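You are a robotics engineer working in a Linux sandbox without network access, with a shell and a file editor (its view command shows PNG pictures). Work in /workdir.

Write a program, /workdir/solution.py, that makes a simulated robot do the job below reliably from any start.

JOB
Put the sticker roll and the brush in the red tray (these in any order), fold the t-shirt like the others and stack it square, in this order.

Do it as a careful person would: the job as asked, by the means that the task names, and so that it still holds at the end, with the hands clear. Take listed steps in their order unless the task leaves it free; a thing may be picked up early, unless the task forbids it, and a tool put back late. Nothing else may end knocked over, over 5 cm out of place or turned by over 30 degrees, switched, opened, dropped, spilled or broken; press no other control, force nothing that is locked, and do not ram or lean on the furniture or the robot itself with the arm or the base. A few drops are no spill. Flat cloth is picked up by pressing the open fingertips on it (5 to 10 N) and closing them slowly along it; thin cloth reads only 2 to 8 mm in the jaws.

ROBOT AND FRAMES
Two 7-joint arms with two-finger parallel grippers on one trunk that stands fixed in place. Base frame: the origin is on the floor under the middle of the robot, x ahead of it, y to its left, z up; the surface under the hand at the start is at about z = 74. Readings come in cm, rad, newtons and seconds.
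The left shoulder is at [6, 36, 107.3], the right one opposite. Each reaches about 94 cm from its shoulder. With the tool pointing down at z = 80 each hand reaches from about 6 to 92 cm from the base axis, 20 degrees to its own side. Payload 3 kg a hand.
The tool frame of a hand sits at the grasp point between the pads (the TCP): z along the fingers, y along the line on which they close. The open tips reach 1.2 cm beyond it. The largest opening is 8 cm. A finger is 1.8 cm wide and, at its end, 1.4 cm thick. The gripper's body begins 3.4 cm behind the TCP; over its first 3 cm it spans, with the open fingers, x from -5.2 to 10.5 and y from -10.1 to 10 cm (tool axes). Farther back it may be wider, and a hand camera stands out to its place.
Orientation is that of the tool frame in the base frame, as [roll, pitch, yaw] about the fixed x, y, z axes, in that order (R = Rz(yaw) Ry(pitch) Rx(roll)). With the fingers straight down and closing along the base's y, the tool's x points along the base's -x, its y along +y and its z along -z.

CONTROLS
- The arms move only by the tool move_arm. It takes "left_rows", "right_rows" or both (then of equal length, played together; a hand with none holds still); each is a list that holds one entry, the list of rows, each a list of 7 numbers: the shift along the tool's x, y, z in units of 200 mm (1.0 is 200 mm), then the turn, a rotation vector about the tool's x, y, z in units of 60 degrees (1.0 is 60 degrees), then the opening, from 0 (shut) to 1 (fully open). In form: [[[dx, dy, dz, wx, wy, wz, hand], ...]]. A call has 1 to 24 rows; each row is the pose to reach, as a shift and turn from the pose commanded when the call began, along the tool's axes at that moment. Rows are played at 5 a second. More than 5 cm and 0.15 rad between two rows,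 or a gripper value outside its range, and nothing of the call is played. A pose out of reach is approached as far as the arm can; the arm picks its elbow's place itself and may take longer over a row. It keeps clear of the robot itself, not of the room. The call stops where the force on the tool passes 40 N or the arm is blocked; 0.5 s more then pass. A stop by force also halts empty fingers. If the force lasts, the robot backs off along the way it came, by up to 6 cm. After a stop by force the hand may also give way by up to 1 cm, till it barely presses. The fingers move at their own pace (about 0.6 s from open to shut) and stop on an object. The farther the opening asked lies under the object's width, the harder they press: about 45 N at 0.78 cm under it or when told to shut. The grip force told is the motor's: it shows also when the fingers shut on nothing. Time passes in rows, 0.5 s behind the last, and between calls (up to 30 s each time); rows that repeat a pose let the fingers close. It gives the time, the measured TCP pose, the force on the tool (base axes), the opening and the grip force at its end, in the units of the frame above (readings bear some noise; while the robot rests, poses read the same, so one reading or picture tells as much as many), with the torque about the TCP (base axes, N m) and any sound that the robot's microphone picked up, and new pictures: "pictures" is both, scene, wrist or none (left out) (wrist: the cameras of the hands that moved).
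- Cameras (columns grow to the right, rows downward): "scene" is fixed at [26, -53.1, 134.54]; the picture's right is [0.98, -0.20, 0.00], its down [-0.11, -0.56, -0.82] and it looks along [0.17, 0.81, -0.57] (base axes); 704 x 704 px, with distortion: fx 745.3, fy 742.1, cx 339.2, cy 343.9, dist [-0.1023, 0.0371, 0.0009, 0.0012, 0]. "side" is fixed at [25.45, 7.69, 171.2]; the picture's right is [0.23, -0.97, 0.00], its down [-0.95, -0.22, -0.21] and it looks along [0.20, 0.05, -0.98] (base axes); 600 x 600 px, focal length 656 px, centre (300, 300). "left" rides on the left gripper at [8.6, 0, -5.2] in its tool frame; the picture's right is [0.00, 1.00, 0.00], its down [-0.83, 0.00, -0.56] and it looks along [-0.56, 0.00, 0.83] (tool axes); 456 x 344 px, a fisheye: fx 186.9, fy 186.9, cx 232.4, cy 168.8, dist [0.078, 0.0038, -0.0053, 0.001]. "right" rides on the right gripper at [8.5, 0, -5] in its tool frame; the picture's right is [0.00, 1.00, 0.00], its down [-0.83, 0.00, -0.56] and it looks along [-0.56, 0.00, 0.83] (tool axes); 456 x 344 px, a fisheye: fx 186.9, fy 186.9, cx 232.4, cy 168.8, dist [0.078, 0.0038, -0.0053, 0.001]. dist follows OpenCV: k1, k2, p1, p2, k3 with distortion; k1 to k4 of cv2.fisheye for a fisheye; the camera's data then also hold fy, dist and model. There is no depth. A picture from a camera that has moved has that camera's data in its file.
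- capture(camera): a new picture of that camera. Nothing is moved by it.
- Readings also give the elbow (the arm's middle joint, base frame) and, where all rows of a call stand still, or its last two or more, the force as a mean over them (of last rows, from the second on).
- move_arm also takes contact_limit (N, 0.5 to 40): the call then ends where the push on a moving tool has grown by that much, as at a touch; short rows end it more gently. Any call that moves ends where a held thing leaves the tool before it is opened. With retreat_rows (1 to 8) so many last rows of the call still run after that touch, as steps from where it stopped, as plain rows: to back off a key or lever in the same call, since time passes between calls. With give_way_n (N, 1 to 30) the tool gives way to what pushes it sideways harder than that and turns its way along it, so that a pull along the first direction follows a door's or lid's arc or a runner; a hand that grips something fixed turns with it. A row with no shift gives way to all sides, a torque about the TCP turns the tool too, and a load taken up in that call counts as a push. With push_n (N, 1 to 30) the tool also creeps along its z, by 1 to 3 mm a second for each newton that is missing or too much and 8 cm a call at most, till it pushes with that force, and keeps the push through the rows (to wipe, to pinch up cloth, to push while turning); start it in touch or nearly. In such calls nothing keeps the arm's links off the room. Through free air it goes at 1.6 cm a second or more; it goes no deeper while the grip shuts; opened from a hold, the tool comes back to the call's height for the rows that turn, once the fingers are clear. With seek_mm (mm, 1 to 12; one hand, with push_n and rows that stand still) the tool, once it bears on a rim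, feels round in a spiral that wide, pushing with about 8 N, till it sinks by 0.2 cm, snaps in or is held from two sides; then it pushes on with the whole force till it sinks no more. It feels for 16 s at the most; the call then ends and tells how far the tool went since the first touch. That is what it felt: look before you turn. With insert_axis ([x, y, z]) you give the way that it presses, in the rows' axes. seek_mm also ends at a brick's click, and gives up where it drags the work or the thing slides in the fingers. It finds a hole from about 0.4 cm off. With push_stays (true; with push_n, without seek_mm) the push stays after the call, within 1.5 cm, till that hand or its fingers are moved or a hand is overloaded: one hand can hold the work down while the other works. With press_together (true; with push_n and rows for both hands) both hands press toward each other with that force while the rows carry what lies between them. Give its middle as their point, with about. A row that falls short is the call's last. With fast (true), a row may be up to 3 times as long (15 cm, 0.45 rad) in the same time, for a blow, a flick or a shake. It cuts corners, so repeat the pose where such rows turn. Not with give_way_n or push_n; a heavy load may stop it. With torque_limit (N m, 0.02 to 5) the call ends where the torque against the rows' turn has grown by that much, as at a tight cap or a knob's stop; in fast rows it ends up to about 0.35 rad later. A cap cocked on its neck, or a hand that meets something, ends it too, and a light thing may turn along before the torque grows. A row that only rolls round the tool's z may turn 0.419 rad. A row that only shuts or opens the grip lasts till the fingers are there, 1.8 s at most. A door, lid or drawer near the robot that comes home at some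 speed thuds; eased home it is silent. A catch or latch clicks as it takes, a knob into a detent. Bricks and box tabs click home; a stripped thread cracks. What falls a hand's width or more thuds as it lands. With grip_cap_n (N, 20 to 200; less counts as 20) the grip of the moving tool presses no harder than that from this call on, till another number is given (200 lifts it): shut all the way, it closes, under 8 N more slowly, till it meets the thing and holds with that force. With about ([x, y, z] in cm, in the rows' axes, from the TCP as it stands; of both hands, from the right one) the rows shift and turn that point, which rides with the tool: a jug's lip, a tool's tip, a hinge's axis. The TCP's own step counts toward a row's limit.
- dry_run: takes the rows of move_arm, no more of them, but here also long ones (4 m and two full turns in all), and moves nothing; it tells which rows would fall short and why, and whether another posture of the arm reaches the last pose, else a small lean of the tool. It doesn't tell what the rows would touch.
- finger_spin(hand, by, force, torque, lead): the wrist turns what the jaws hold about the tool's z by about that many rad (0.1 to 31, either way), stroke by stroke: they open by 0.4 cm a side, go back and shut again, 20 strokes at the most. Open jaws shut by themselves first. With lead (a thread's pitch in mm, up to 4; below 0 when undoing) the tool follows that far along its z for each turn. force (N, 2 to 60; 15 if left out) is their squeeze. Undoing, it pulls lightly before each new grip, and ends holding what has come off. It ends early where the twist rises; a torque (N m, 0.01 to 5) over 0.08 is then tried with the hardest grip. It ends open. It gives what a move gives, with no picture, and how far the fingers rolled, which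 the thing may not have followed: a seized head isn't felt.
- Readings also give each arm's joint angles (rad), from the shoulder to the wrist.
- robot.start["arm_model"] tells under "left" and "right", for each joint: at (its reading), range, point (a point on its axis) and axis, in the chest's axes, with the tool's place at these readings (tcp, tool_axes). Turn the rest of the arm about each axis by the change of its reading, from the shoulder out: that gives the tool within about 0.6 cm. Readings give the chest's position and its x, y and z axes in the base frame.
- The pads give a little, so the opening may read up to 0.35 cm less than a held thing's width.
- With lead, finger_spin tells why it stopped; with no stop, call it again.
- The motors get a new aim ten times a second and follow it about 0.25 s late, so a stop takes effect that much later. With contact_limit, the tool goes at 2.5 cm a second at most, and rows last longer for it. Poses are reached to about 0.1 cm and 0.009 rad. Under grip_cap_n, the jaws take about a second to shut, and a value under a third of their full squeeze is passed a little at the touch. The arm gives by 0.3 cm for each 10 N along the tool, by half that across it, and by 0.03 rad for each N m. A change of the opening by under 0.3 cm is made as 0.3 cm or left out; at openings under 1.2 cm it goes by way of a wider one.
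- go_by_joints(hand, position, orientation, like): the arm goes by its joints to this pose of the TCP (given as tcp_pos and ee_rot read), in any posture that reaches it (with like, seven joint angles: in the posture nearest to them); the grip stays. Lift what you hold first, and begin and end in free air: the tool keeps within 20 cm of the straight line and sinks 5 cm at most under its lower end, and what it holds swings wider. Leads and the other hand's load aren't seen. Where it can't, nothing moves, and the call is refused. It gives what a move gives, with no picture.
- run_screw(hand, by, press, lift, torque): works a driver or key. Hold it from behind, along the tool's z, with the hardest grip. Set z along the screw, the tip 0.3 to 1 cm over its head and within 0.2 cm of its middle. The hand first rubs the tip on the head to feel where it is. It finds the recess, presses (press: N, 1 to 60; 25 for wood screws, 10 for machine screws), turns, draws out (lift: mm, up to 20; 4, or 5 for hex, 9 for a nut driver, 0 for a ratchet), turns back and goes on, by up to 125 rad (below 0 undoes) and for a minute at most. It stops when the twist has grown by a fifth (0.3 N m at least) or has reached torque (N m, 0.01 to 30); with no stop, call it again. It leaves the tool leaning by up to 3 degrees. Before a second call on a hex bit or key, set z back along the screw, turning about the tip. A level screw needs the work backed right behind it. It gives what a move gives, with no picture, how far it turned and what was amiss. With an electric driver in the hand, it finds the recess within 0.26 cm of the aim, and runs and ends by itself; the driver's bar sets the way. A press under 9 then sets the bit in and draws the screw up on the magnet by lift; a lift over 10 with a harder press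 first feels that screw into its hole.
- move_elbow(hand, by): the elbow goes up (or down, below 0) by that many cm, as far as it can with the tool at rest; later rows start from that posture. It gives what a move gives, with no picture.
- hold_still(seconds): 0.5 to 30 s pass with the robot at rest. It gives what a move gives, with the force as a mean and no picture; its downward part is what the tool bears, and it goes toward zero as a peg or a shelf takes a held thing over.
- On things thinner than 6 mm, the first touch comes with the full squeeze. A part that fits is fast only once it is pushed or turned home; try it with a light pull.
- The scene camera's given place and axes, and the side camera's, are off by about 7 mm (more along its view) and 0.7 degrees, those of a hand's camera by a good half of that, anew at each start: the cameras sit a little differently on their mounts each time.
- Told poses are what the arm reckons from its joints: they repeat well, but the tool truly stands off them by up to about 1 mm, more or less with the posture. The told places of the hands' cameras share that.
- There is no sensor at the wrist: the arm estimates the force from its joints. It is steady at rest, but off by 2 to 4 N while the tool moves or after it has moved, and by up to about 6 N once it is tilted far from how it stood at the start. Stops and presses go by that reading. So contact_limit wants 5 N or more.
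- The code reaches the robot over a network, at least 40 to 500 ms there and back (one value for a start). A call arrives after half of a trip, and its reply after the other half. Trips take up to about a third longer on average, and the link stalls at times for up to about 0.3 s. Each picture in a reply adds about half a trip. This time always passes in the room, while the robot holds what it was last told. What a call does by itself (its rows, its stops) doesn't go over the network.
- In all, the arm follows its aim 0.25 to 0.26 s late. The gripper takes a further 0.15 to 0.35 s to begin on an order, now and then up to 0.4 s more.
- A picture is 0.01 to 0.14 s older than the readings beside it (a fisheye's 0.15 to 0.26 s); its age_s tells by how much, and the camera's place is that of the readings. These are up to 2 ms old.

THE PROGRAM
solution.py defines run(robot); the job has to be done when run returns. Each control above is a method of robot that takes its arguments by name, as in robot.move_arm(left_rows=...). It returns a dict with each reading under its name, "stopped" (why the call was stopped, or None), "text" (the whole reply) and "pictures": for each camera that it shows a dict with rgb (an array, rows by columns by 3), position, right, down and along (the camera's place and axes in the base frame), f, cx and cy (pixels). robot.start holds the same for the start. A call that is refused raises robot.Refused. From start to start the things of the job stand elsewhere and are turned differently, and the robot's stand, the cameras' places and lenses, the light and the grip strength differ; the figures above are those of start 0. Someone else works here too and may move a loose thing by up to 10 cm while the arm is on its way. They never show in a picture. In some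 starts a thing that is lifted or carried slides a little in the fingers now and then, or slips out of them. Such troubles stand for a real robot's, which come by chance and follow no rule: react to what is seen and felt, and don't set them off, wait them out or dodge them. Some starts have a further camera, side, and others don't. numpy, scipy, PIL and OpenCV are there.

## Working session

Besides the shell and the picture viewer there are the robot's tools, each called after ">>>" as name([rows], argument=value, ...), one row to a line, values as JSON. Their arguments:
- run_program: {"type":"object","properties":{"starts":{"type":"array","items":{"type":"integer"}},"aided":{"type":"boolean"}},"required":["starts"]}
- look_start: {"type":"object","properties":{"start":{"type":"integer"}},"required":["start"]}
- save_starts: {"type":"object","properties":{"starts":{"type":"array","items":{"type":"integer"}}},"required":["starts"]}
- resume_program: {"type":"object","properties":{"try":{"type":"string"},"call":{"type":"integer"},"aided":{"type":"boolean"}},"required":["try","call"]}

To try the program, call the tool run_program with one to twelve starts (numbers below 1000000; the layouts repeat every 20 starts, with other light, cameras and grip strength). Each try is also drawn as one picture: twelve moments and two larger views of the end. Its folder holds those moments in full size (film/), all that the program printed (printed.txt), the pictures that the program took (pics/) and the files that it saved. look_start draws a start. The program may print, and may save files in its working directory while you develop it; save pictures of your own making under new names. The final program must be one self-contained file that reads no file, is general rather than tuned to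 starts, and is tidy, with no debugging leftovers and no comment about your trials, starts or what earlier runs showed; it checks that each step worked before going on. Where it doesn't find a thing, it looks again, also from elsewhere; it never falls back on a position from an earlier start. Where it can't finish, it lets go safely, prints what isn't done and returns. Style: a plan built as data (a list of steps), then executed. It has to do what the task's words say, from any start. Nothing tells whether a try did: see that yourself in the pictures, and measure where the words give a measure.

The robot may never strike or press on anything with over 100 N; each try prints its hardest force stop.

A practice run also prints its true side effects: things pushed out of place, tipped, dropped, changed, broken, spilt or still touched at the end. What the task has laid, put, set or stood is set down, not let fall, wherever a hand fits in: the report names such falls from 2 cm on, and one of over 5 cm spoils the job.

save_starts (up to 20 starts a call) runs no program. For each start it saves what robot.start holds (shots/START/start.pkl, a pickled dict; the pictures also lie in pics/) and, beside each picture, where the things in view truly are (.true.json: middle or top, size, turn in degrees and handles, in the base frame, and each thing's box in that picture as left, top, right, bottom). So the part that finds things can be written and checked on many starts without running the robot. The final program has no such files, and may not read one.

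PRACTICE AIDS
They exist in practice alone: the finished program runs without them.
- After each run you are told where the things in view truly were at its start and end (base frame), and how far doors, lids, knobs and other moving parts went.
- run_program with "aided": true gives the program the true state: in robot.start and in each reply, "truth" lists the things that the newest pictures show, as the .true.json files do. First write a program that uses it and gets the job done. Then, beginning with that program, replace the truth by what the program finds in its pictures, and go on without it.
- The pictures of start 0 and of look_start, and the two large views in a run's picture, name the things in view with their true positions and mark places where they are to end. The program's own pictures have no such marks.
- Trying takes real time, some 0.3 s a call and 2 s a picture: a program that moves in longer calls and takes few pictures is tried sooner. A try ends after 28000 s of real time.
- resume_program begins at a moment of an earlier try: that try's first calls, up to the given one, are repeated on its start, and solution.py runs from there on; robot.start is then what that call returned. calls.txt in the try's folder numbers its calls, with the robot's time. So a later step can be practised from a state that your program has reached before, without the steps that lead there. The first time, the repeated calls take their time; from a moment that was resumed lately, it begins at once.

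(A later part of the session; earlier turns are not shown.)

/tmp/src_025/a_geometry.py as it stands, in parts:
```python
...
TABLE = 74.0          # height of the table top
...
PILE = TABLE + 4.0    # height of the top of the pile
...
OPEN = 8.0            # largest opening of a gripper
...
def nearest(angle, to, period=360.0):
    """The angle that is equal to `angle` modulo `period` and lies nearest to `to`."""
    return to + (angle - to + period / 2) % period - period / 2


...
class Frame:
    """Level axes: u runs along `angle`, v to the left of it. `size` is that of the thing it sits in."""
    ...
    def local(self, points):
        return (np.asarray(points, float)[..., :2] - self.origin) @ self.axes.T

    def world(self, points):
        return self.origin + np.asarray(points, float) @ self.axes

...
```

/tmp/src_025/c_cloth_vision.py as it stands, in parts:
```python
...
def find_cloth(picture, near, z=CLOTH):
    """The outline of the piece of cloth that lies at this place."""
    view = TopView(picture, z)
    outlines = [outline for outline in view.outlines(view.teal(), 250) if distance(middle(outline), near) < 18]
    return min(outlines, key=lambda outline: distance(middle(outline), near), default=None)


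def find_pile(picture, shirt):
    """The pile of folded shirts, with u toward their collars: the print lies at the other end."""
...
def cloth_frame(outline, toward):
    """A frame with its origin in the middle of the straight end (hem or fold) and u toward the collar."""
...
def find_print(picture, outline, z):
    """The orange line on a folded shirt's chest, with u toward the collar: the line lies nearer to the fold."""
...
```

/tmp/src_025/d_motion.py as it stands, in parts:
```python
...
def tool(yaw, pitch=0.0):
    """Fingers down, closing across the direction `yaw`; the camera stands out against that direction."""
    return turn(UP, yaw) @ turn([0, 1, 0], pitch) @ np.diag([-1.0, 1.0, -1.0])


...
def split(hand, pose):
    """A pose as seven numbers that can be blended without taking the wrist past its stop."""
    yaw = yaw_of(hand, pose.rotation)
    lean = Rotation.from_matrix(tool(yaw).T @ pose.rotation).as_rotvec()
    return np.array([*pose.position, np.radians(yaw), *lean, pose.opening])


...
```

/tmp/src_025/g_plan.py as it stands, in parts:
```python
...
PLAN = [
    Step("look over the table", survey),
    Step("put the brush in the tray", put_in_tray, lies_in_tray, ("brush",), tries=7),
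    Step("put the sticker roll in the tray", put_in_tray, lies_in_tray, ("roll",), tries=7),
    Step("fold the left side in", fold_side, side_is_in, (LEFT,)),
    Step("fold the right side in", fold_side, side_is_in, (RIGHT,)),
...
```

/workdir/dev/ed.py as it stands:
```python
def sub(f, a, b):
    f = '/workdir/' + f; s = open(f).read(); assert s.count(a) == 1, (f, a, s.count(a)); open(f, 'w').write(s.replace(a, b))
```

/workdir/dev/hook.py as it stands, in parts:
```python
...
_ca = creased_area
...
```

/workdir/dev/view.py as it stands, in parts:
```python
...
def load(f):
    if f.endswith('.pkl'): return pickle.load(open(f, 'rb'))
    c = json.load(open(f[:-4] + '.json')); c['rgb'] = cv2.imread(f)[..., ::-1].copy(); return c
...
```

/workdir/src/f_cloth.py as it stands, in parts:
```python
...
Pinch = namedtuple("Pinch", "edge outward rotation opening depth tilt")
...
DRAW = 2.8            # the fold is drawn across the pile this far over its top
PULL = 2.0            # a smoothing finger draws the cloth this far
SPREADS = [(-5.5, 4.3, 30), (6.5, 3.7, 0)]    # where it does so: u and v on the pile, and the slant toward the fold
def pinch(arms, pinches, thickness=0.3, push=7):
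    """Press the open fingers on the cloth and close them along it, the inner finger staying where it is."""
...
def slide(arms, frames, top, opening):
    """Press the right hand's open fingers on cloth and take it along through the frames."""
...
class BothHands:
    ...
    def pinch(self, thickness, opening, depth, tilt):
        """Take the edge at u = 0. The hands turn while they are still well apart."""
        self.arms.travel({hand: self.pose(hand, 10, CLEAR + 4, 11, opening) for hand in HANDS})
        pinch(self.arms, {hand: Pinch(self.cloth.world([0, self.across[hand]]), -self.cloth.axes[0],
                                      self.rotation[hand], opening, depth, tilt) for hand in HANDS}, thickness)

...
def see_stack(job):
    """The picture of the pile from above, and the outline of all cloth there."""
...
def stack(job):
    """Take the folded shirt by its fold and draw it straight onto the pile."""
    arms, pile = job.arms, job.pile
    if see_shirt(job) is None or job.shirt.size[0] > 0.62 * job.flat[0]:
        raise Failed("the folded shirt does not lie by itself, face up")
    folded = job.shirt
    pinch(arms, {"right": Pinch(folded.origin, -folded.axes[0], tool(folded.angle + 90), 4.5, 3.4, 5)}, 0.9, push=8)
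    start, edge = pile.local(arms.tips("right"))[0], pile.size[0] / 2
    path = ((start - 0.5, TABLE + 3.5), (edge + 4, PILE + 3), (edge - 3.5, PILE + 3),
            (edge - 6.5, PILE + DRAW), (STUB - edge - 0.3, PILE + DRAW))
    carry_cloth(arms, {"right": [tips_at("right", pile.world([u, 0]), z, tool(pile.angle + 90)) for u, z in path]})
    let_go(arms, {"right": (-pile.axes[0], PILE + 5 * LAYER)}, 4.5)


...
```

View /workdir/v/b.jpg

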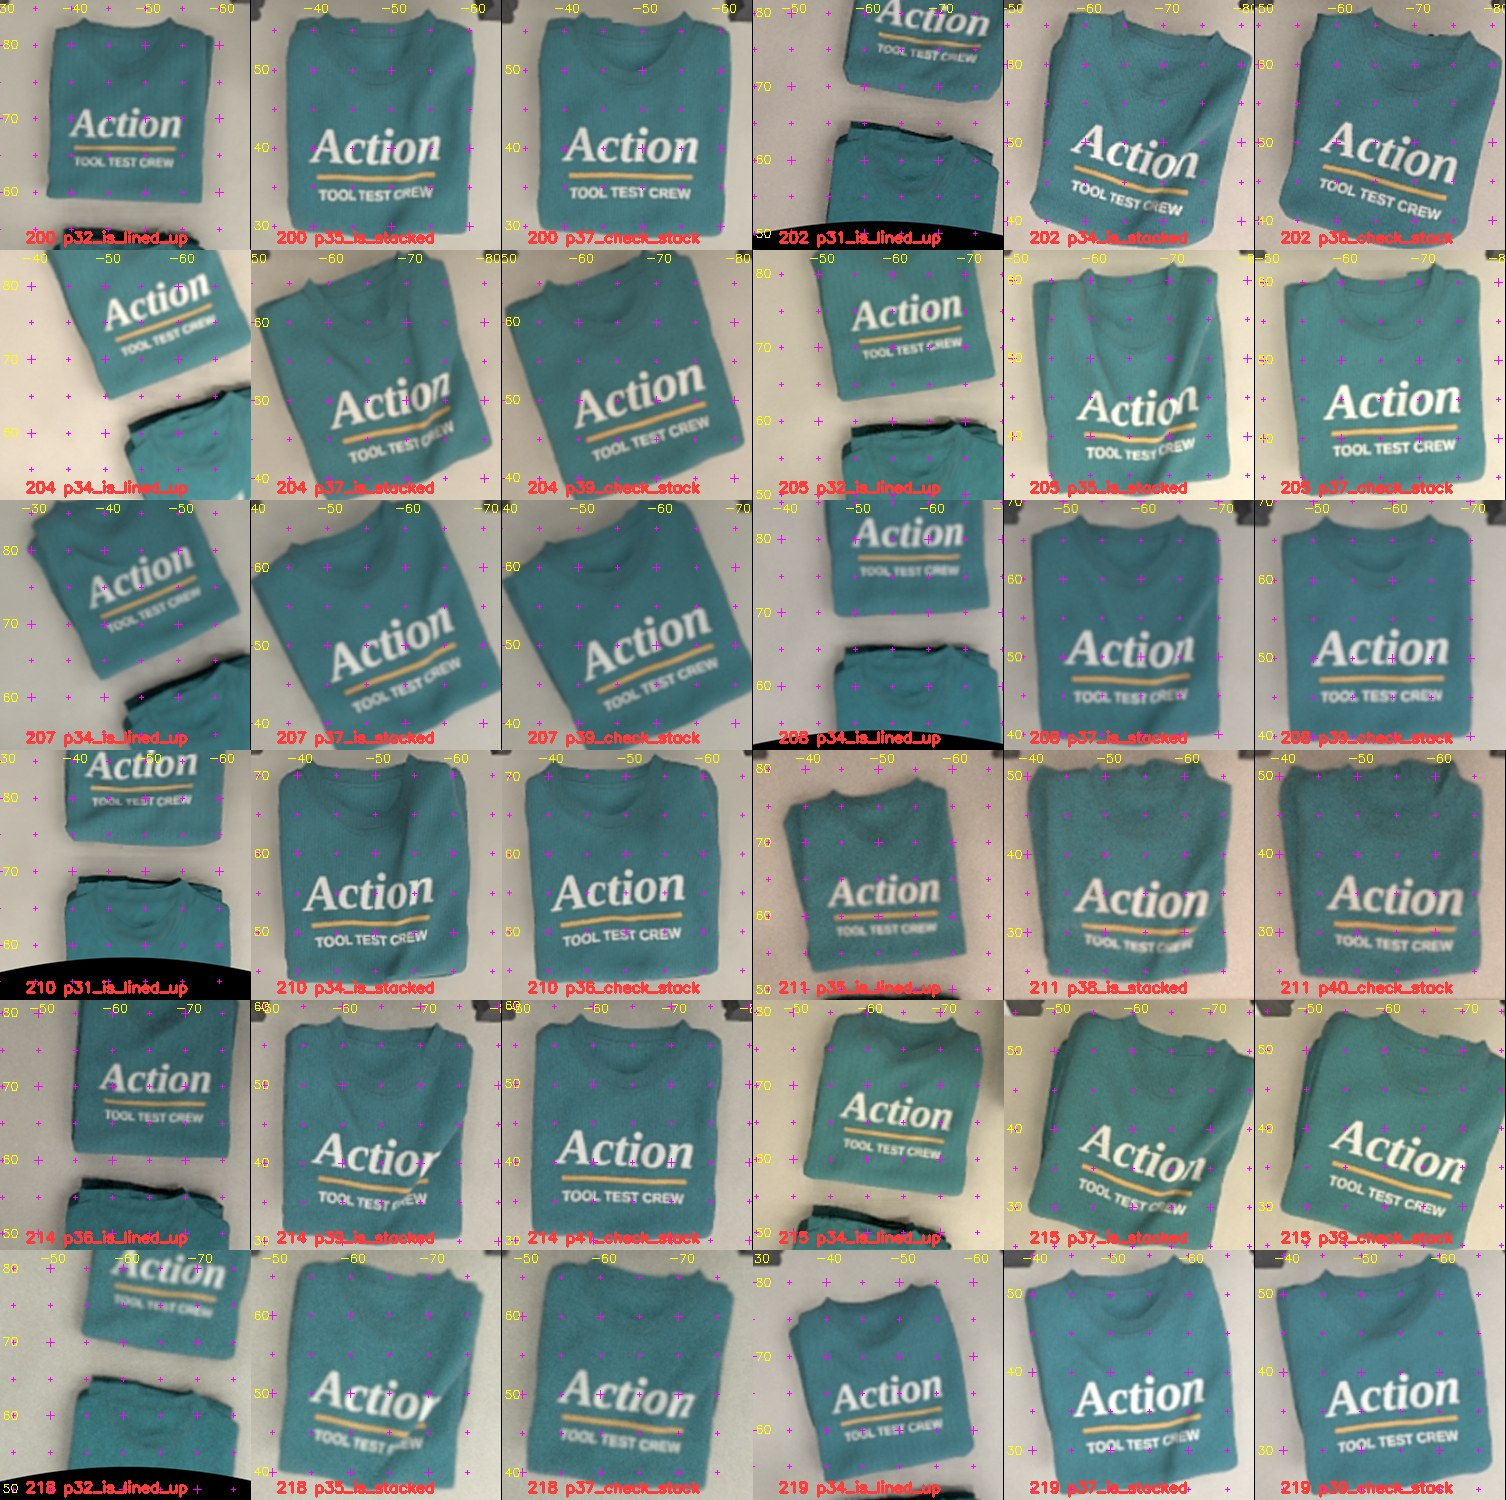

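```bash
cd /workdir; cat dev/dbg.py; cat dev/view.py | head -60; ls runs | cut -c1-3 | uniq -c | tr '\n' ' '; ls runs/*/p*square_up.pkl | cut -d/ -f2 | cut -c1-3 | uniq -c; ls -d /tmp/src_*; grep -l square_up /tmp/src_*/*.py; ls runs/026_start215
```

```text
import sys,glob; sys.path.insert(0,'/workdir/dev')
from view import *
exec(''.join(open(f).read() for f in sorted(glob.glob('/workdir/src/[abc]_*.py'))))
def pk(run,k): return load(glob.glob('/workdir/runs/%s/p%02d_*.pkl'%(run,k))[0])
def desc(o): return None if o is None else (o.origin.round(1).tolist(), round(o.angle), o.size.round(1).tolist())
import sys, pickle, json, glob, os, numpy as np, cv2
sys.path.insert(0, '/workdir/dev')
from base import project
def load(f):
    if f.endswith('.pkl'): return pickle.load(open(f, 'rb'))
    c = json.load(open(f[:-4] + '.json')); c['rgb'] = cv2.imread(f)[..., ::-1].copy(); return c
def ortho(cam, box, z=74.3, ppc=10, grid=True):
    x0, x1, y0, y1 = box
    X, Y = np.meshgrid(np.arange(x1, x0, -1 / ppc), np.arange(y1, y0, -1 / ppc), indexing='ij')
    u, v, ok = project(cam, np.stack([X, Y, np.full_like(X, z)], -1))
    im = cv2.remap(np.ascontiguousarray(cam['rgb']), u.astype('f4'), v.astype('f4'), cv2.INTER_CUBIC); im[~ok] = 0
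    im = np.clip(255 * (im / 255.) ** 0.75, 0, 255).astype('u1')
    if grid:
        for x in range(int(np.ceil(x0 / 5) * 5), int(x1) + 1, 5):
            for y in range(int(np.ceil(y0 / 5) * 5), int(y1) + 1, 5):
                cv2.drawMarker(im, (int(round((y1 - y) * ppc)), int(round((x1 - x) * ppc))), (255, 0, 255), cv2.MARKER_CROSS, 5 if (x % 10 or y % 10) else 9)
            if x % 10 == 0: cv2.putText(im, str(x), (2, int((x1 - x) * ppc) + 4), 0, .4, (255, 255, 0))
        for y in range(int(np.ceil(y0 / 10) * 10), int(y1) + 1, 10): cv2.putText(im, str(y), (int((y1 - y) * ppc) - 10, 12), 0, .4, (255, 255, 0))
    return im
def sheet(ims, out, cols=3, h=None, names=None):
    if h: ims = [cv2.resize(i, (int(i.shape[1] * h / i.shape[0]), h), interpolation=cv2.INTER_AREA if i.shape[0] > h else cv2.INTER_CUBIC) for i in ims]
    H = max(i.shape[0] for i in ims); W = max(i.shape[1] for i in ims); rows = -(-len(ims) // cols)
    M = np.zeros((rows * H, min(cols, len(ims)) * W, 3), 'u1')
    for k, i in enumerate(ims):
        i = np.ascontiguousarray(i)
        if names: cv2.putText(i, names[k], (25, i.shape[0] - 8), 0, .5, (255, 60, 60), 2)
        M[k // cols * H:k // cols * H + i.shape[0], k % cols * W:k % cols * W + i.shape[1]] = i
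    cv2.imwrite(out, M[..., ::-1], [cv2.IMWRITE_JPEG_QUALITY, 88])
def last(): return sorted(glob.glob('/workdir/runs/*'))[-1]
if __name__ == '__main__':
    # view.py [run] cols h : all pkl of a run; names with _o are drawn from above
    run = last() if sys.argv[1] == '-' else glob.glob('/workdir/runs/' + sys.argv[1] + '*')[0]
    box = eval(sys.argv[2]); cols = int(sys.argv[3]); h = int(sys.argv[4]); pat = sys.argv[5] if len(sys.argv) > 5 else '*'
    fs = sorted(glob.glob(run + '/' + pat + '.pkl'))
    ims = [ortho(load(f), box) if '_o' in os.path.basename(f) else np.clip(255 * (load(f)['rgb'] / 255.) ** .75, 0, 255).astype('u1') for f in fs]
    sheet(ims, '/workdir/v/a.jpg', cols, h, [os.path.basename(f)[:-4] for f in fs])
      1 002       1 003       3 004       1 005       6 006       1 007      12 008      12 009      12 010      12 011      12 012      12 013       1 014      12 015      12 016      12 017       1 018       1 019       1 020       1 021       1 022       1 023      12 024      12 025      12 026       8 011
/tmp/src_012
/tmp/src_013
/tmp/src_015
/tmp/src_017
/tmp/src_024
/tmp/src_025
/tmp/src_012/f_cloth.py
/tmp/src_012/g_plan.py
/tmp/src_013/f_cloth.py
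/tmp/src_013/g_plan.py
/tmp/src_015/f_cloth.py
/tmp/src_015/g_plan.py
calls.txt
film
film.png
log.pickle
p01_survey.pkl
p02_survey.pkl
p03_survey.pkl
p04_survey.pkl
p05_survey.pkl
p06_survey.pkl
p07_locate.pkl
p08_locate.pkl
p09_pick_up.pkl
p10_locate.pkl
p11_locate.pkl
p12_locate.pkl
p13_locate.pkl
p14_pick_up.pkl
p15_locate.pkl
p16_locate.pkl
p17_side_is_in.pkl
p18_side_is_in.pkl
p19_side_is_in.pkl
p20_side_is_in.pkl
p21_hem_is_in_reach.pkl
p22_hem_is_in_reach.pkl
p23_is_halved.pkl
p24_fold_in_half.pkl
p25_is_halved.pkl
p26_is_face_up.pkl
p27_is_face_up.pkl
p28_see_pile.pkl
p29_see_pile.pkl
p30_is_lined_up.pkl
p31_see_pile.pkl
p32_is_lined_up.pkl
p33_see_pile.pkl
p34_is_lined_up.pkl
p35_is_stacked.pkl
p36_stack.pkl
p37_is_stacked.pkl
p38_smooth.pkl
p39_check_stack.pkl
p40_side_view.pkl
pics
printed.txt
solution.py
```

```bash
cd /workdir; grep -n -A22 "def square_up" /tmp/src_015/f_cloth.py; grep -n -B2 -A12 "def is_square\|def lies_square" /tmp/src_015/f_cloth.py; cat > dev/skew.py <<'E'
exec(open('/workdir/dev/dbg.py').read())
rows=[]
for b in sys.argv[1].split('+'):
  for r in sorted(glob.glob('/workdir/runs/'+b+'_*')):
    g=lambda n:[load(f) for f in sorted(glob.glob(r+'/p*_'+n+'.pkl'))]
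    pp=g('see_pile')[-1]; pile=find_pile(pp,(200,0))
    p=g('stack')[-1]; o=find_cloth(p,pile.world([28,0]),TABLE+1.0); ch=find_print(p,o,TABLE+1.0); fo=cloth_frame(o,ch.angle)
    out=[]
    for n in ('is_stacked','check_stack'):
        q=g(n)[-1]; o2=find_cloth(q,pile.origin,PILE+1.2); c2=find_print(q,o2,PILE+1.2); out+= [nearest(c2.angle-pile.angle,0), pile.local(c2.origin)[1]]
    log=pickle.load(open(r+'/log.pickle','rb')); w=[x for n,x in log if n=='pinch'][-1]
    rows.append([int(r.split('start')[1]), pile.angle, nearest(fo.angle-pile.angle,0), pile.local(fo.origin)[1], fo.local(ch.origin)[1], nearest(ch.angle-fo.angle,0), *fo.size, w['right_gripper_width'], *out])
np.set_printoptions(linewidth=200,suppress=True,precision=1)
R=np.array(rows); print('start pile dang dv printv printang L W grip | skew1 v1 skew2 v2')
for r in R[np.argsort(R[:,-2])]: print(' '.join('%6.1f'%x if i!=8 else '%6.2f'%x for i,x in enumerate(r)))
print('corr',np.corrcoef(R.T)[-2].round(2).tolist()); print('mean',R.mean(0)); print('sd',R.std(0))
E
python3 dev/skew.py 024+025+026
```

```text
332:def square_up(job):
333-    slide(job.arms, [job.stacked, job.pile], PILE + 1.2, OPEN)
334-
335-
318-
319-
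320:def is_square(job):
321-    """Measure how the shirt lies on the pile, by its print."""
322-    pile, (picture, outline) = job.pile, see_stack(job)
323-    chest = find_print(picture, outline, PILE + 1.2)
324-    if chest is None:
325-        raise Failed("the shirt's print does not show")
326-    along = pile.local(outline)[:, 0]
327-    place = [(along.max() + along.min()) / 2, pile.local(chest.world([5.5, 0]))[1]]
328-    job.stacked = Frame(pile.world(place), nearest(chest.angle, pile.angle))
329-    return abs(job.stacked.angle - pile.angle) < 3 and pile.outside(outline).max() < 3
330-
331-
332-def square_up(job):Traceback (most recent call last):
  File "/workdir/dev/skew.py", line 7, in <module>
    p=g('stack')[-1]; o=find_cloth(p,pile.world([28,0]),TABLE+1.0); ch=find_print(p,o,TABLE+1.0); fo=cloth_frame(o,ch.angle)
                                                                       ~~~~~~~~~~^^^^^^^^^^^^^^^
  File "<string>", line 336, in find_print
  File "<string>", line 190, in inside
TypeError: unsupported operand type(s) for -: 'NoneType' and 'float'
```

```bash
cd /workdir; sed -i 's/ch=find_print(p,o,TABLE+1.0); fo=/\n    if o is None: print("skip",r); continue\n    ch=find_print(p,o,TABLE+1.0); fo=/' dev/skew.py; python3 dev/skew.py 024+025+026; for r in runs/01[1235]_*; do echo $r $(ls $r | grep -c "is_square\|square_up"); done | tr '\n' ';'
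```

```text
skip /workdir/runs/024_start160
skip /workdir/runs/024_start162
skip /workdir/runs/024_start164
skip /workdir/runs/024_start166
skip /workdir/runs/024_start167
skip /workdir/runs/024_start168
skip /workdir/runs/024_start169
skip /workdir/runs/024_start170
skip /workdir/runs/024_start173
skip /workdir/runs/024_start174
skip /workdir/runs/024_start177
skip /workdir/runs/024_start178
skip /workdir/runs/025_start181
skip /workdir/runs/025_start182
skip /workdir/runs/025_start183
skip /workdir/runs/025_start185
skip /workdir/runs/025_start186
skip /workdir/runs/025_start187
skip /workdir/runs/025_start189
skip /workdir/runs/025_start191
skip /workdir/runs/025_start192
skip /workdir/runs/025_start193
skip /workdir/runs/025_start196
skip /workdir/runs/025_start197
skip /workdir/runs/026_start200
skip /workdir/runs/026_start202
skip /workdir/runs/026_start204
skip /workdir/runs/026_start205
skip /workdir/runs/026_start207
skip /workdir/runs/026_start208
skip /workdir/runs/026_start210
skip /workdir/runs/026_start211
skip /workdir/runs/026_start214
skip /workdir/runs/026_start215
skip /workdir/runs/026_start218
skip /workdir/runs/026_start219
start pile dang dv printv printang L W grip | skew1 v1 skew2 v2
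runs/011_start40 1;runs/011_start41 0;runs/011_start42 1;runs/011_start43 1;runs/011_start45 0;runs/011_start47 1;runs/011_start49 1;runs/011_start50 1;runs/011_start52 0;runs/011_start53 1;runs/011_start54 0;runs/011_start56 1;runs/012_start60 0;runs/012_start61 0;runs/012_start63 0;runs/012_start65 0;runs/012_start66 0;runs/012_start68 0;runs/012_start69 0;runs/012_start70 0;runs/012_start72 0;runs/012_start73 0;runs/012_start74 0;runs/012_start77 0;runs/013_start80 0;runs/013_start81 0;runs/013_start82 0;runs/013_start83 0;runs/013_start85 0;runs/013_start86 0;runs/013_start87 0;runs/013_start89 0;runs/013_start90 0;runs/013_start92 0;runs/013_start93 0;runs/013_start97 0;runs/015_start100 3;runs/015_start101 3;runs/015_start102 3;runs/015_start103 3;runs/015_start105 3;runs/015_start107 3;runs/015_start109 3;runs/015_start110 2;runs/015_start112 3;runs/015_start113 3;runs/015_start114 1;runs/015_start117 3;Traceback (most recent call last):
  File "/workdir/dev/skew.py", line 17, in <module>
    for r in R[np.argsort(R[:,-2])]: print(' '.join('%6.1f'%x if i!=8 else '%6.2f'%x for i,x in enumerate(r)))
                          ~^^^^^^
IndexError: too many indices for array: array is 1-dimensional, but 2 were indexed
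```

```bash
cd /workdir; sed -i "s/'\/p\*_'+n/'\/p[0-9][0-9]_'+n/" dev/skew.py; python3 dev/skew.py 024+025+026; cat runs/015_start10[0-5]/printed.txt; python3 dev/show.py 015:100,101,102,103,105,107,109,112 2 250 is_square#0:16,is_square#1:16,is_square#2:16
```

```text
skip /workdir/runs/024_start160
skip /workdir/runs/024_start166
skip /workdir/runs/024_start170
skip /workdir/runs/024_start177
start pile dang dv printv printang L W grip | skew1 v1 skew2 v2
 211.0    5.6    3.5   -0.3   -0.5   -6.5   24.4   21.4   0.75   -9.3   -0.8   -9.0   -0.9
 202.0   -6.8   -3.2    0.6    0.2    3.2   24.2   21.3   0.81   -6.5   -0.8   -8.7   -1.2
 215.0   -7.8   -1.9    0.3   -0.7    2.7   24.1   21.3   0.70   -9.0   -0.8   -8.7   -1.3
 185.0    6.4    1.7   -0.3   -0.4   -2.8   24.2   22.1   0.79   -6.8   -0.3   -6.5   -1.1
 182.0   -6.5   -1.9    0.4   -0.8    3.3   25.0   21.1   0.85   -5.4   -1.5   -6.4   -1.7
 197.0   24.4    1.7   -0.3   -0.4   -4.8   24.9   21.4   0.78   -4.6    0.1   -5.2   -0.7
 187.0   26.6    0.6   -0.3   -0.2   -0.3   24.1   22.4   0.78  -12.0    0.4   -4.8   -0.6
 204.0   22.0    0.6   -0.3    0.1   -2.8   24.4   21.5   0.86   -8.7    0.4   -4.8   -0.1
 207.0   26.6    0.3   -0.1   -0.1   -4.0   24.8   21.5   0.77   -3.2   -0.2   -4.7   -0.8
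 219.0   10.6    1.5   -0.3   -0.2   -3.8   24.5   21.2   0.59   -4.6    0.1   -4.6   -0.2
 164.0   21.6    3.4   -0.5    1.0   -1.6   23.8   20.9   0.80   -9.8    1.5   -4.3    1.0
 183.0   -1.8   -1.6    0.6   -0.9    0.5   25.0   21.5   0.83   -2.6   -1.0   -3.7   -1.2
 205.0    6.5    3.8   -0.5    0.1   -2.6   24.2   21.3   0.80   -0.4   -0.5   -3.7   -0.9
 189.0    7.7    0.3   -0.1   -0.4   -4.0   25.1   21.5   0.71   -3.3   -0.4   -3.6   -0.9
 169.0    7.5    4.0   -0.4    1.1    1.3   24.4   21.3   0.72   -4.6    0.8   -3.1    0.6
 208.0    3.4    1.1   -0.3    0.4   -4.0   24.3   21.1   0.82   -3.1    0.3   -2.7   -0.1
 196.0   26.6    1.5   -0.2   -0.2   -1.5   24.5   21.1   0.86   -4.2    0.3   -2.3    0.1
 174.0   -3.7   -3.8    0.8    1.1    0.5   23.4   20.4   0.86   -6.3    1.6   -1.7    1.2
 186.0    1.6   -0.2   -0.6   -1.0   -4.4   25.3   22.4   0.74   -0.4   -0.2   -1.6   -0.5
 168.0    3.8    2.0   -0.2    0.6   -4.7   23.8   21.2   0.67   -3.9    1.2   -1.5    1.1
 200.0    0.0   -2.9    0.9    0.1    2.0   24.9   21.0   0.88    0.3    0.0   -1.3   -0.7
 218.0   -6.5   -3.0    0.8   -0.2    2.6   24.4   21.1   0.85   -4.3    0.6   -1.0   -0.4
 192.0    0.8   -1.3    0.2    0.3    1.6   24.3   21.0   0.87   -2.0    0.4   -0.8    0.1
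 214.0   -2.5   -0.9    0.1   -0.9    2.0   24.2   21.2   0.68   -5.3    0.4   -0.1   -0.0
 178.0   -7.4   -2.3    0.5    1.6    1.8   24.5   21.0   0.87   -1.5    1.2    0.2    1.5
 181.0   -7.5   -1.4    0.2   -0.0    4.1   24.5   21.3   0.78   -3.4    0.5    2.4    0.2
 193.0    8.8    3.3   -0.3   -0.3   -3.9   23.8   21.7   0.83   -3.4    0.8    3.4    0.2
 167.0   26.1    2.9   -0.2    0.4    0.1   24.3   21.6   0.84   -3.7    1.0    3.8    0.4
 210.0    0.0   -3.5    0.7    0.4    4.7   24.6   21.3   0.77    2.8    0.6    4.3    0.4
 162.0   -6.5   -2.4    0.6    0.9    4.3   24.6   21.0   0.86    1.7    1.5    5.0    1.6
 173.0    9.3    0.8   -0.1    0.1    1.0   23.9   21.9   0.76    4.1    0.9    6.4    0.7
 191.0    5.5    1.4   -0.4   -0.6    2.3   24.6   22.8   0.78    1.7    0.2    7.1   -0.2
corr [-0.35, -0.09, -0.08, 0.09, 0.23, 0.37, -0.06, 0.19, 0.17, 0.74, 0.59, 1.0, 0.62]
mean [191.6   6.1   0.1   0.    0.   -0.4  24.4  21.4   0.8  -3.8   0.3  -2.   -0.1]
sd [16.6 11.3  2.3  0.4  0.6  3.2  0.4  0.5  0.1  3.7  0.8  4.2  0.8]
layout 0 {'LIFT': 7, 'STROKE': 0.3}
touch 75.2; touch 75.2; n_reach [29.7 -8.5] 0 [49.8 20.5]; _halved [35.2 -9.2] 1 [25.4 21.1]; face_up [71.9 -8.4] 178 [24.3 20.9]; ined_up [71.8 -8.4] 179 [23.8 20.9]; SHORT 238.8 None travel [('r', [74.0, -48.0, 101.0], [75.0, -48.0, 102.0]), ('l', [50.0, 21.0, 98.0], [50.0, 21.0, 98.0])]
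ined_up [ 58.7 -48.2] -1 [24. 21.]; SHORT 245.2 None travel [('r', [73.0, -48.0, 101.0], [75.0, -48.0, 102.0]), ('l', [50.0, 21.0, 98.0], [50.0, 21.0, 98.0])]
sq [ 1.  -1.4] -8.8 over [2.1 0.1] [0.1 1.7]; sq [ 0.8 -1.2] -7.6 over [1.8 0.5] [0.3 1. ]; sq [ 0.7 -0.9] -5.0 over [1.8 1. ] [0.4 0.4]; Not done: square it on the pile
layout 1 {'LIFT': 9, 'STROKE': 0.5}
touch 75.2; touch 75.2; n_reach [ 34.3 -14.4] 0 [49.8 20.6]; _halved [ 39.3 -15. ] -1 [25.2 20.5]; face_up [ 77.1 -16.1] 175 [24.1 20.6]; ined_up [ 77.1 -16.1] 175 [24.2 20.7]; ined_up [ 64.8 -62.5] -10 [24.2 21.1]; SHORT 275.5 None travel [('r', [70.0, -60.0, 101.0], [71.0, -60.0, 102.0]), ('l', [50.0, 21.0, 98.0], [50.0, 21.0, 98.0])]
sq [0.3 0. ] -6.8 over [1.6 0.1] [1.  0.9]; sq [0.3 0.2] -5.3 over [1.5 0.1] [0.9 0.8]; sq [0.3 0.2] -4.2 over [1.5 0.2] [0.8 0.9]; Not done: square it on the pile
layout 2 {'LIFT': 11, 'STROKE': 0.5}
touch 75.2; touch 75.2; n_reach [ 34.1 -13.9] -1 [49.6 19.6]; _halved [ 39.4 -15.7] 1 [25.1 19.5]; face_up [ 75.6 -15.5] 179 [24.6 19.3]; ined_up [ 75.5 -15.5] -181 [24.5 19.3]; ined_up [ 68.1 -67.8] -4 [23.5 19.6]; SHORT 262.8 None travel [('r', [70.0, -63.0, 101.0], [71.0, -62.0, 102.0]), ('l', [50.0, 21.0, 98.0], [50.0, 21.0, 98.0])]
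sq [ 0.5 -0.3] -8.0 over [ 1.6 -0.7] [0.7 1.1]; sq [ 0.5 -0.3] -5.4 over [ 1.7 -0.6] [0.6 1.1]; sq [ 0.5 -0.2] -5.1 over [ 1.6 -0.7] [0.6 1.2]; Not done: square it on the pile
layout 3 {'LIFT': 7, 'STROKE': 0.3}
touch 75.2; touch 75.2; n_reach [ 34.3 -14.8] 1 [50.1 20. ]; _halved [ 39.4 -15.9] 1 [25.3 19.8]; face_up [ 78.7 -15.5] 175 [25. 20.]; ined_up [ 78.5 -15.6] 175 [24.7 19.9]; SHORT 228.5 None travel [('r', [74.0, -50.0, 100.0], [75.0, -50.0, 102.0]), ('l', [50.0, 21.0, 98.0], [50.0, 21.0, 98.0])]
ined_up [ 62.6 -51.2] 5 [23.9 20.1]; SHORT 240.2 None travel [('r', [74.0, -50.0, 100.0], [75.0, -50.0, 102.0]), ('l', [50.0, 21.0, 98.0], [50.0, 21.0, 98.0])]
ined_up [ 62.5 -50.7] 1 [23.9 20.1]; SHORT 246.4 None travel [('r', [73.0, -50.0, 101.0], [75.0, -49.0, 102.0]), ('l', [50.0, 21.0, 98.0], [50.0, 21.0, 98.0])]
sq [0.3 0.5] -5.8 over [1.1 0.5] [ 0.4 -0.5]; sq [0.2 0.5] -3.2 over [0.8 0.5] [ 0.5 -0.5]; sq [0.2 0.4] -4.1 over [0.9 0.4] [ 0.4 -0.4]; Not done: square it on the pile
layout 5 {'LIFT': 9, 'STROKE': 0.5}
touch 75.1; touch 75.1; n_reach [ 32.3 -13.9] 0 [49.8 20.6]; _halved [ 38.2 -13.2] -1 [24.9 20.8]; face_up [ 73.6 -13.8] 182 [25. 20.]; ined_up [ 73.7 -13.8] 182 [25. 20.]; SHORT 248.7 None travel [('r', [72.0, -58.0, 100.0], [72.0, -58.0, 102.0]), ('l', [50.0, 21.0, 98.0], [50.0, 21.0, 98.0])]
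ined_up [ 63.8 -63.2] 9 [24.2 20.4]; SHORT 253.9 None travel [('r', [71.0, -59.0, 101.0], [72.0, -58.0, 102.0]), ('l', [50.0, 21.0, 98.0], [50.0, 21.0, 98.0])]
sq [-0.  -0.2] -6.8 over [1.4 1.2] [1.4 0. ]; sq [ 0.1 -0.1] -4.6 over [1.3 1.1] [1.2 0. ]; sq [ 0.1 -0.1] -3.9 over [1.4 1.2] [ 1.1 -0. ]; Not done: square it on the pile
```

View /workdir/v/a.jpg

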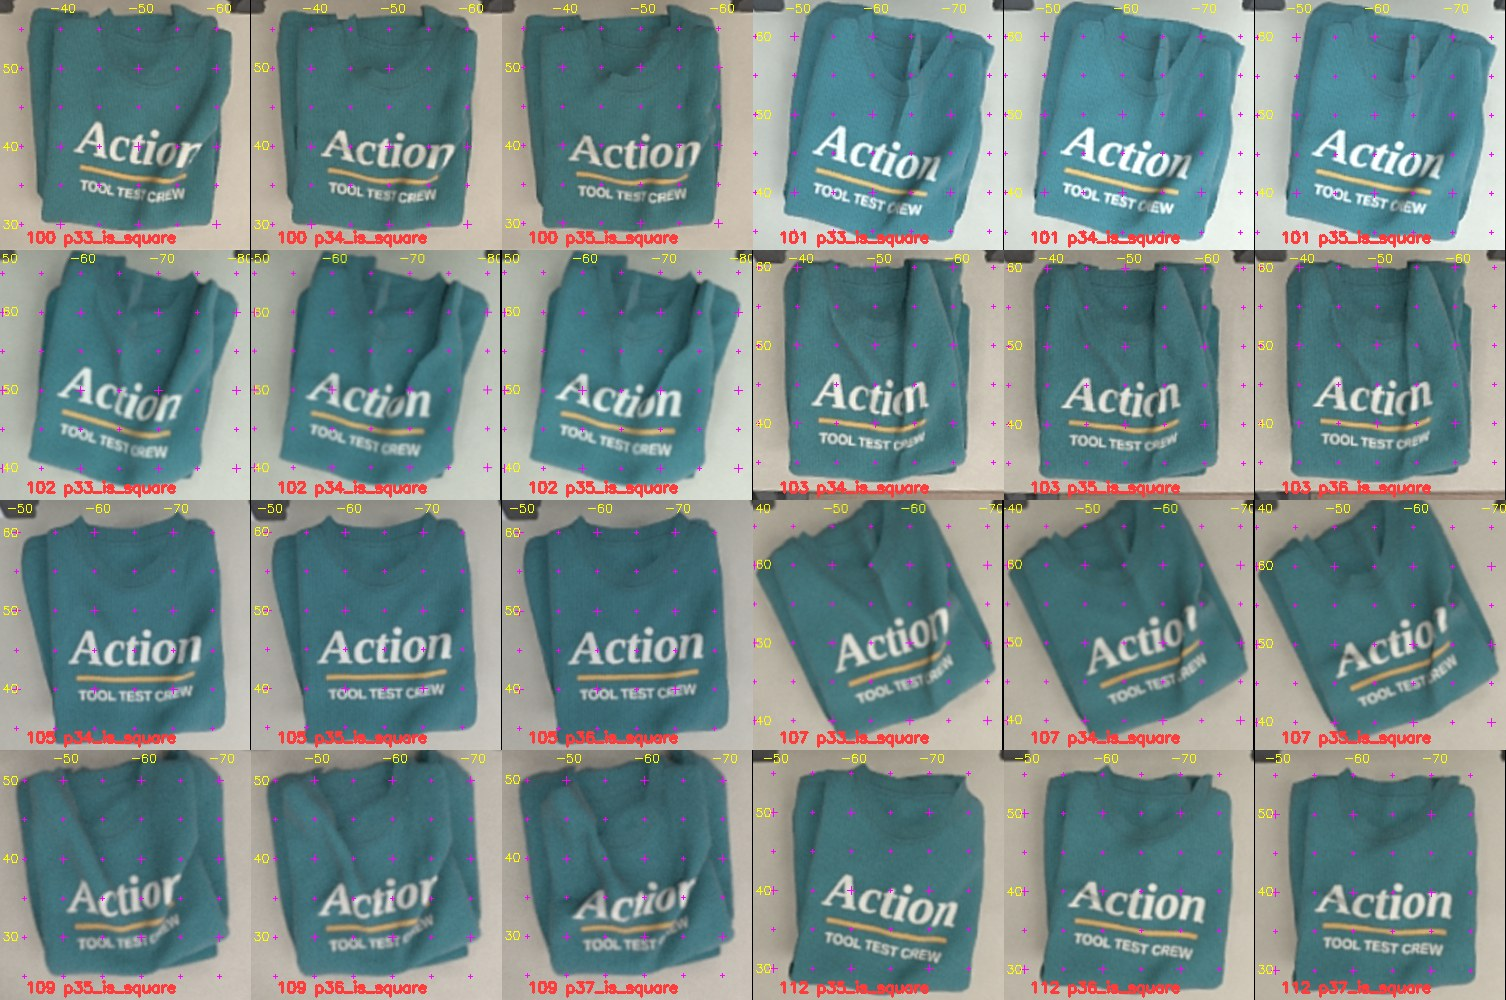

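```bash
cd /workdir; python3 - <<'E'
import glob,pickle
for f in sorted(glob.glob('runs/0[12]*/p*stack*.pkl'))[::-1]:
    p=pickle.load(open(f,'rb'))
    if p.get('truth'): print(f); print(p['truth']); break
else:
    import json
    f=sorted(glob.glob('shots/*/pics/*.true.json'))[0]; print(f); print(open(f).read()[:2500])
E
```

```text
runs/013_start97/p25_see_stack.pkl
[{'name': 'sticker roll', 'centre': [43.2, 20.5, 75.9], 'size': [5.2, 5.2, 3.0], 'yaw': 43.0, 'tilt': 0, 'foot_top_z': [74.4, 77.4]}, {'name': 'red tray', 'top': [43.0, 23.0, 74.4], 'size': [15.6, 10.6], 'yaw': 90.0}, {'name': 'brush', 'centre': [43.0, 26.1, 75.6], 'size': [8.5, 3.4, 2.4], 'yaw': 1.0, 'tilt': 0, 'foot_top_z': [74.4, 76.8]}, {'name': 'teal t-shirt', 'centre': [56.6, -55.5, 79.3], 'corners': [[43.1, -52.4, 79.1], [51.7, -69.4, 79.5], [71.8, -59.3, 78.7], [62.1, -40.4, 78.2]], 'top_z': 81.6, 'own_corners': [[64.2, -44.2, 78.7], [69.9, -54.2, 79.5], [58.1, -50.9, 79.2], [61.0, -56.9, 78.8]], 'lies_open': 0.28, 'neck': [67.3, -51.1, 78.9]}, {'name': 'folded teal t-shirt', 'centre': [57.0, -55.9, 77.1], 'size': [21.5, 24.4, 2.1], 'yaw': -66.0, 'tilt': 0, 'foot_top_z': [76.1, 78.1]}, {'name': 'red tray', 'centre': [43.0, 23.0, 75.5], 'size': [17.0, 12.0, 3.0], 'yaw': -90.0, 'tilt': 0, 'foot_top_z': [74.0, 77.0]}, {'name': 'folded teal t-shirt', 'centre': [57.9, -54.9, 75.0], 'size': [21.5, 24.4, 2.1], 'yaw': -68.0, 'tilt': 0, 'foot_top_z': [73.8, 76.2]}, {'name': 'magazine file', 'centre': [89.0, -79.0, 89.5], 'size': [9.5, 25.0, 31.0], 'yaw': -90.0, 'tilt': 0, 'foot_top_z': [74.0, 105.0]}]
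```

```bash
cd /workdir; python3 - <<'E'
import sys; sys.path.insert(0,'/workdir/dev')
from ed import sub
sub('src/f_cloth.py', '''    pinch(arms, {"right": Pinch(folded.origin, -folded.axes[0]''', '''    pinch(arms, {"right": Pinch(folded.world([0, ASIDE]), -folded.axes[0]''')
sub('src/f_cloth.py', '''pile.world([u, 0]), z, tool(pile.angle + 90)) for u, z in path]})''', '''pile.world([u, ASIDE]), z, tool(pile.angle + 90)) for u, z in path]})''')
sub('src/f_cloth.py', '''PULL = 2.0 ''', '''ASIDE = 1.0           # it is taken this far left of its middle, for the shirt to trail straight
PULL = 2.0 ''')
E
cat > dev/exp.py <<'E'

METHOD = "A"
def _true(job, picture):
    t = picture.get("truth") or []
    s = next((x for x in t if x["name"] == "teal t-shirt"), None); b = max((x for x in t if x["name"] == "folded teal t-shirt"), key=lambda x: x["centre"][2], default=None)
    if not s: return ""
    if b and b["centre"][2] > 76.5: _true.body = Frame(b["centre"][:2], nearest(b["yaw"], job.pile.angle, 90))
    f = getattr(_true, "body", job.pile)
    return "B%.1f,%.1f,%.0f n%.1f h%.1f z%.1f" % (*job.pile.local(f.origin), f.angle - job.pile.angle, f.local(s["neck"])[1], f.local(np.mean(s["own_corners"][:2], 0))[1], s["top_z"])
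def measure(job):
    picture, outline = see_stack(job); chest = find_print(picture, outline, PILE + 1.2); pts = job.pile.local(outline)
    print("\n  [c%.1f s%.0f L%.1f R%.1f cr%.0f %s]" % (job.pile.local(chest.world([17, 0]))[1], nearest(chest.angle - job.pile.angle, 0), pts[:, 1].max() - job.pile.size[1] / 2, -pts[:, 1].min() - job.pile.size[1] / 2, _ca(picture, outline, PILE + 1.2), _true(job, picture)), end="")
    return Frame(chest.world([5.5, 0]), nearest(chest.angle, job.pile.angle))
def experiment(job):
    pile = job.pile; top = measure(job)
    for k in range(3):
        off = pile.local(top.world([11.5, 0]))[1]
        goal = pile
        if abs(off) < 1.0:
            if k: break
            goal = Frame(pile.world([0, -1.2]), pile.angle - 6)
        side = -np.sign(goal.local(top.world([11.5, 0]))[1])
        u, v, twist, slack = {"A": (2.5, 7.0, 90, 0.5), "B": (6.0, 3.0, 0, 0.5), "C": (4.0, 0.0, 90, 0.5)}[METHOD]
        along = pile.local(top.origin)[0]
        slide(job.arms, [Frame(top.world([u - along, side * v]), top.angle + twist), Frame(goal.world([u, side * (v + slack)]), goal.angle + twist)], PILE + 1.6, OPEN)
        top = measure(job)
PLAN[:] = [s._replace(action=experiment) if s.name == "have it lie square" else s for s in PLAN]
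E
cat > dev/var.py <<'E'
VAR = {k: dict(METHOD="ABC"[i % 3]) for i, k in enumerate([0, 2, 4, 5, 7, 8, 10, 11, 14, 15, 18, 19])}
E
./build.sh dev/sigs.py dev/var.py dev/hook.py dev/exp.py; cd /tmp/w/r; timeout 500 python3 /workdir/dev/fake2.py 3 2>&1 | tail -8
```

```text
; 0.40/0.40 0.40/0.40 reach 0 [50.2 20.8]; 0.40/0.40 alved 0 [25.2 20.8]; 0.40/0.40 ce_up -180 [25.2 20.8]; ed_up 10 [25.2 20.8]; 0.40 cr 0 cr 0 
  [c0.0 s0 L-0.5 R-0.5 cr0 ]
  [c0.0 s0 L-0.5 R-0.5 cr0 ]Done
== 3 time 338 [('roll', [-4.0, 0.0], 30), ('brush', [3.0, -0.1], 90)]
```

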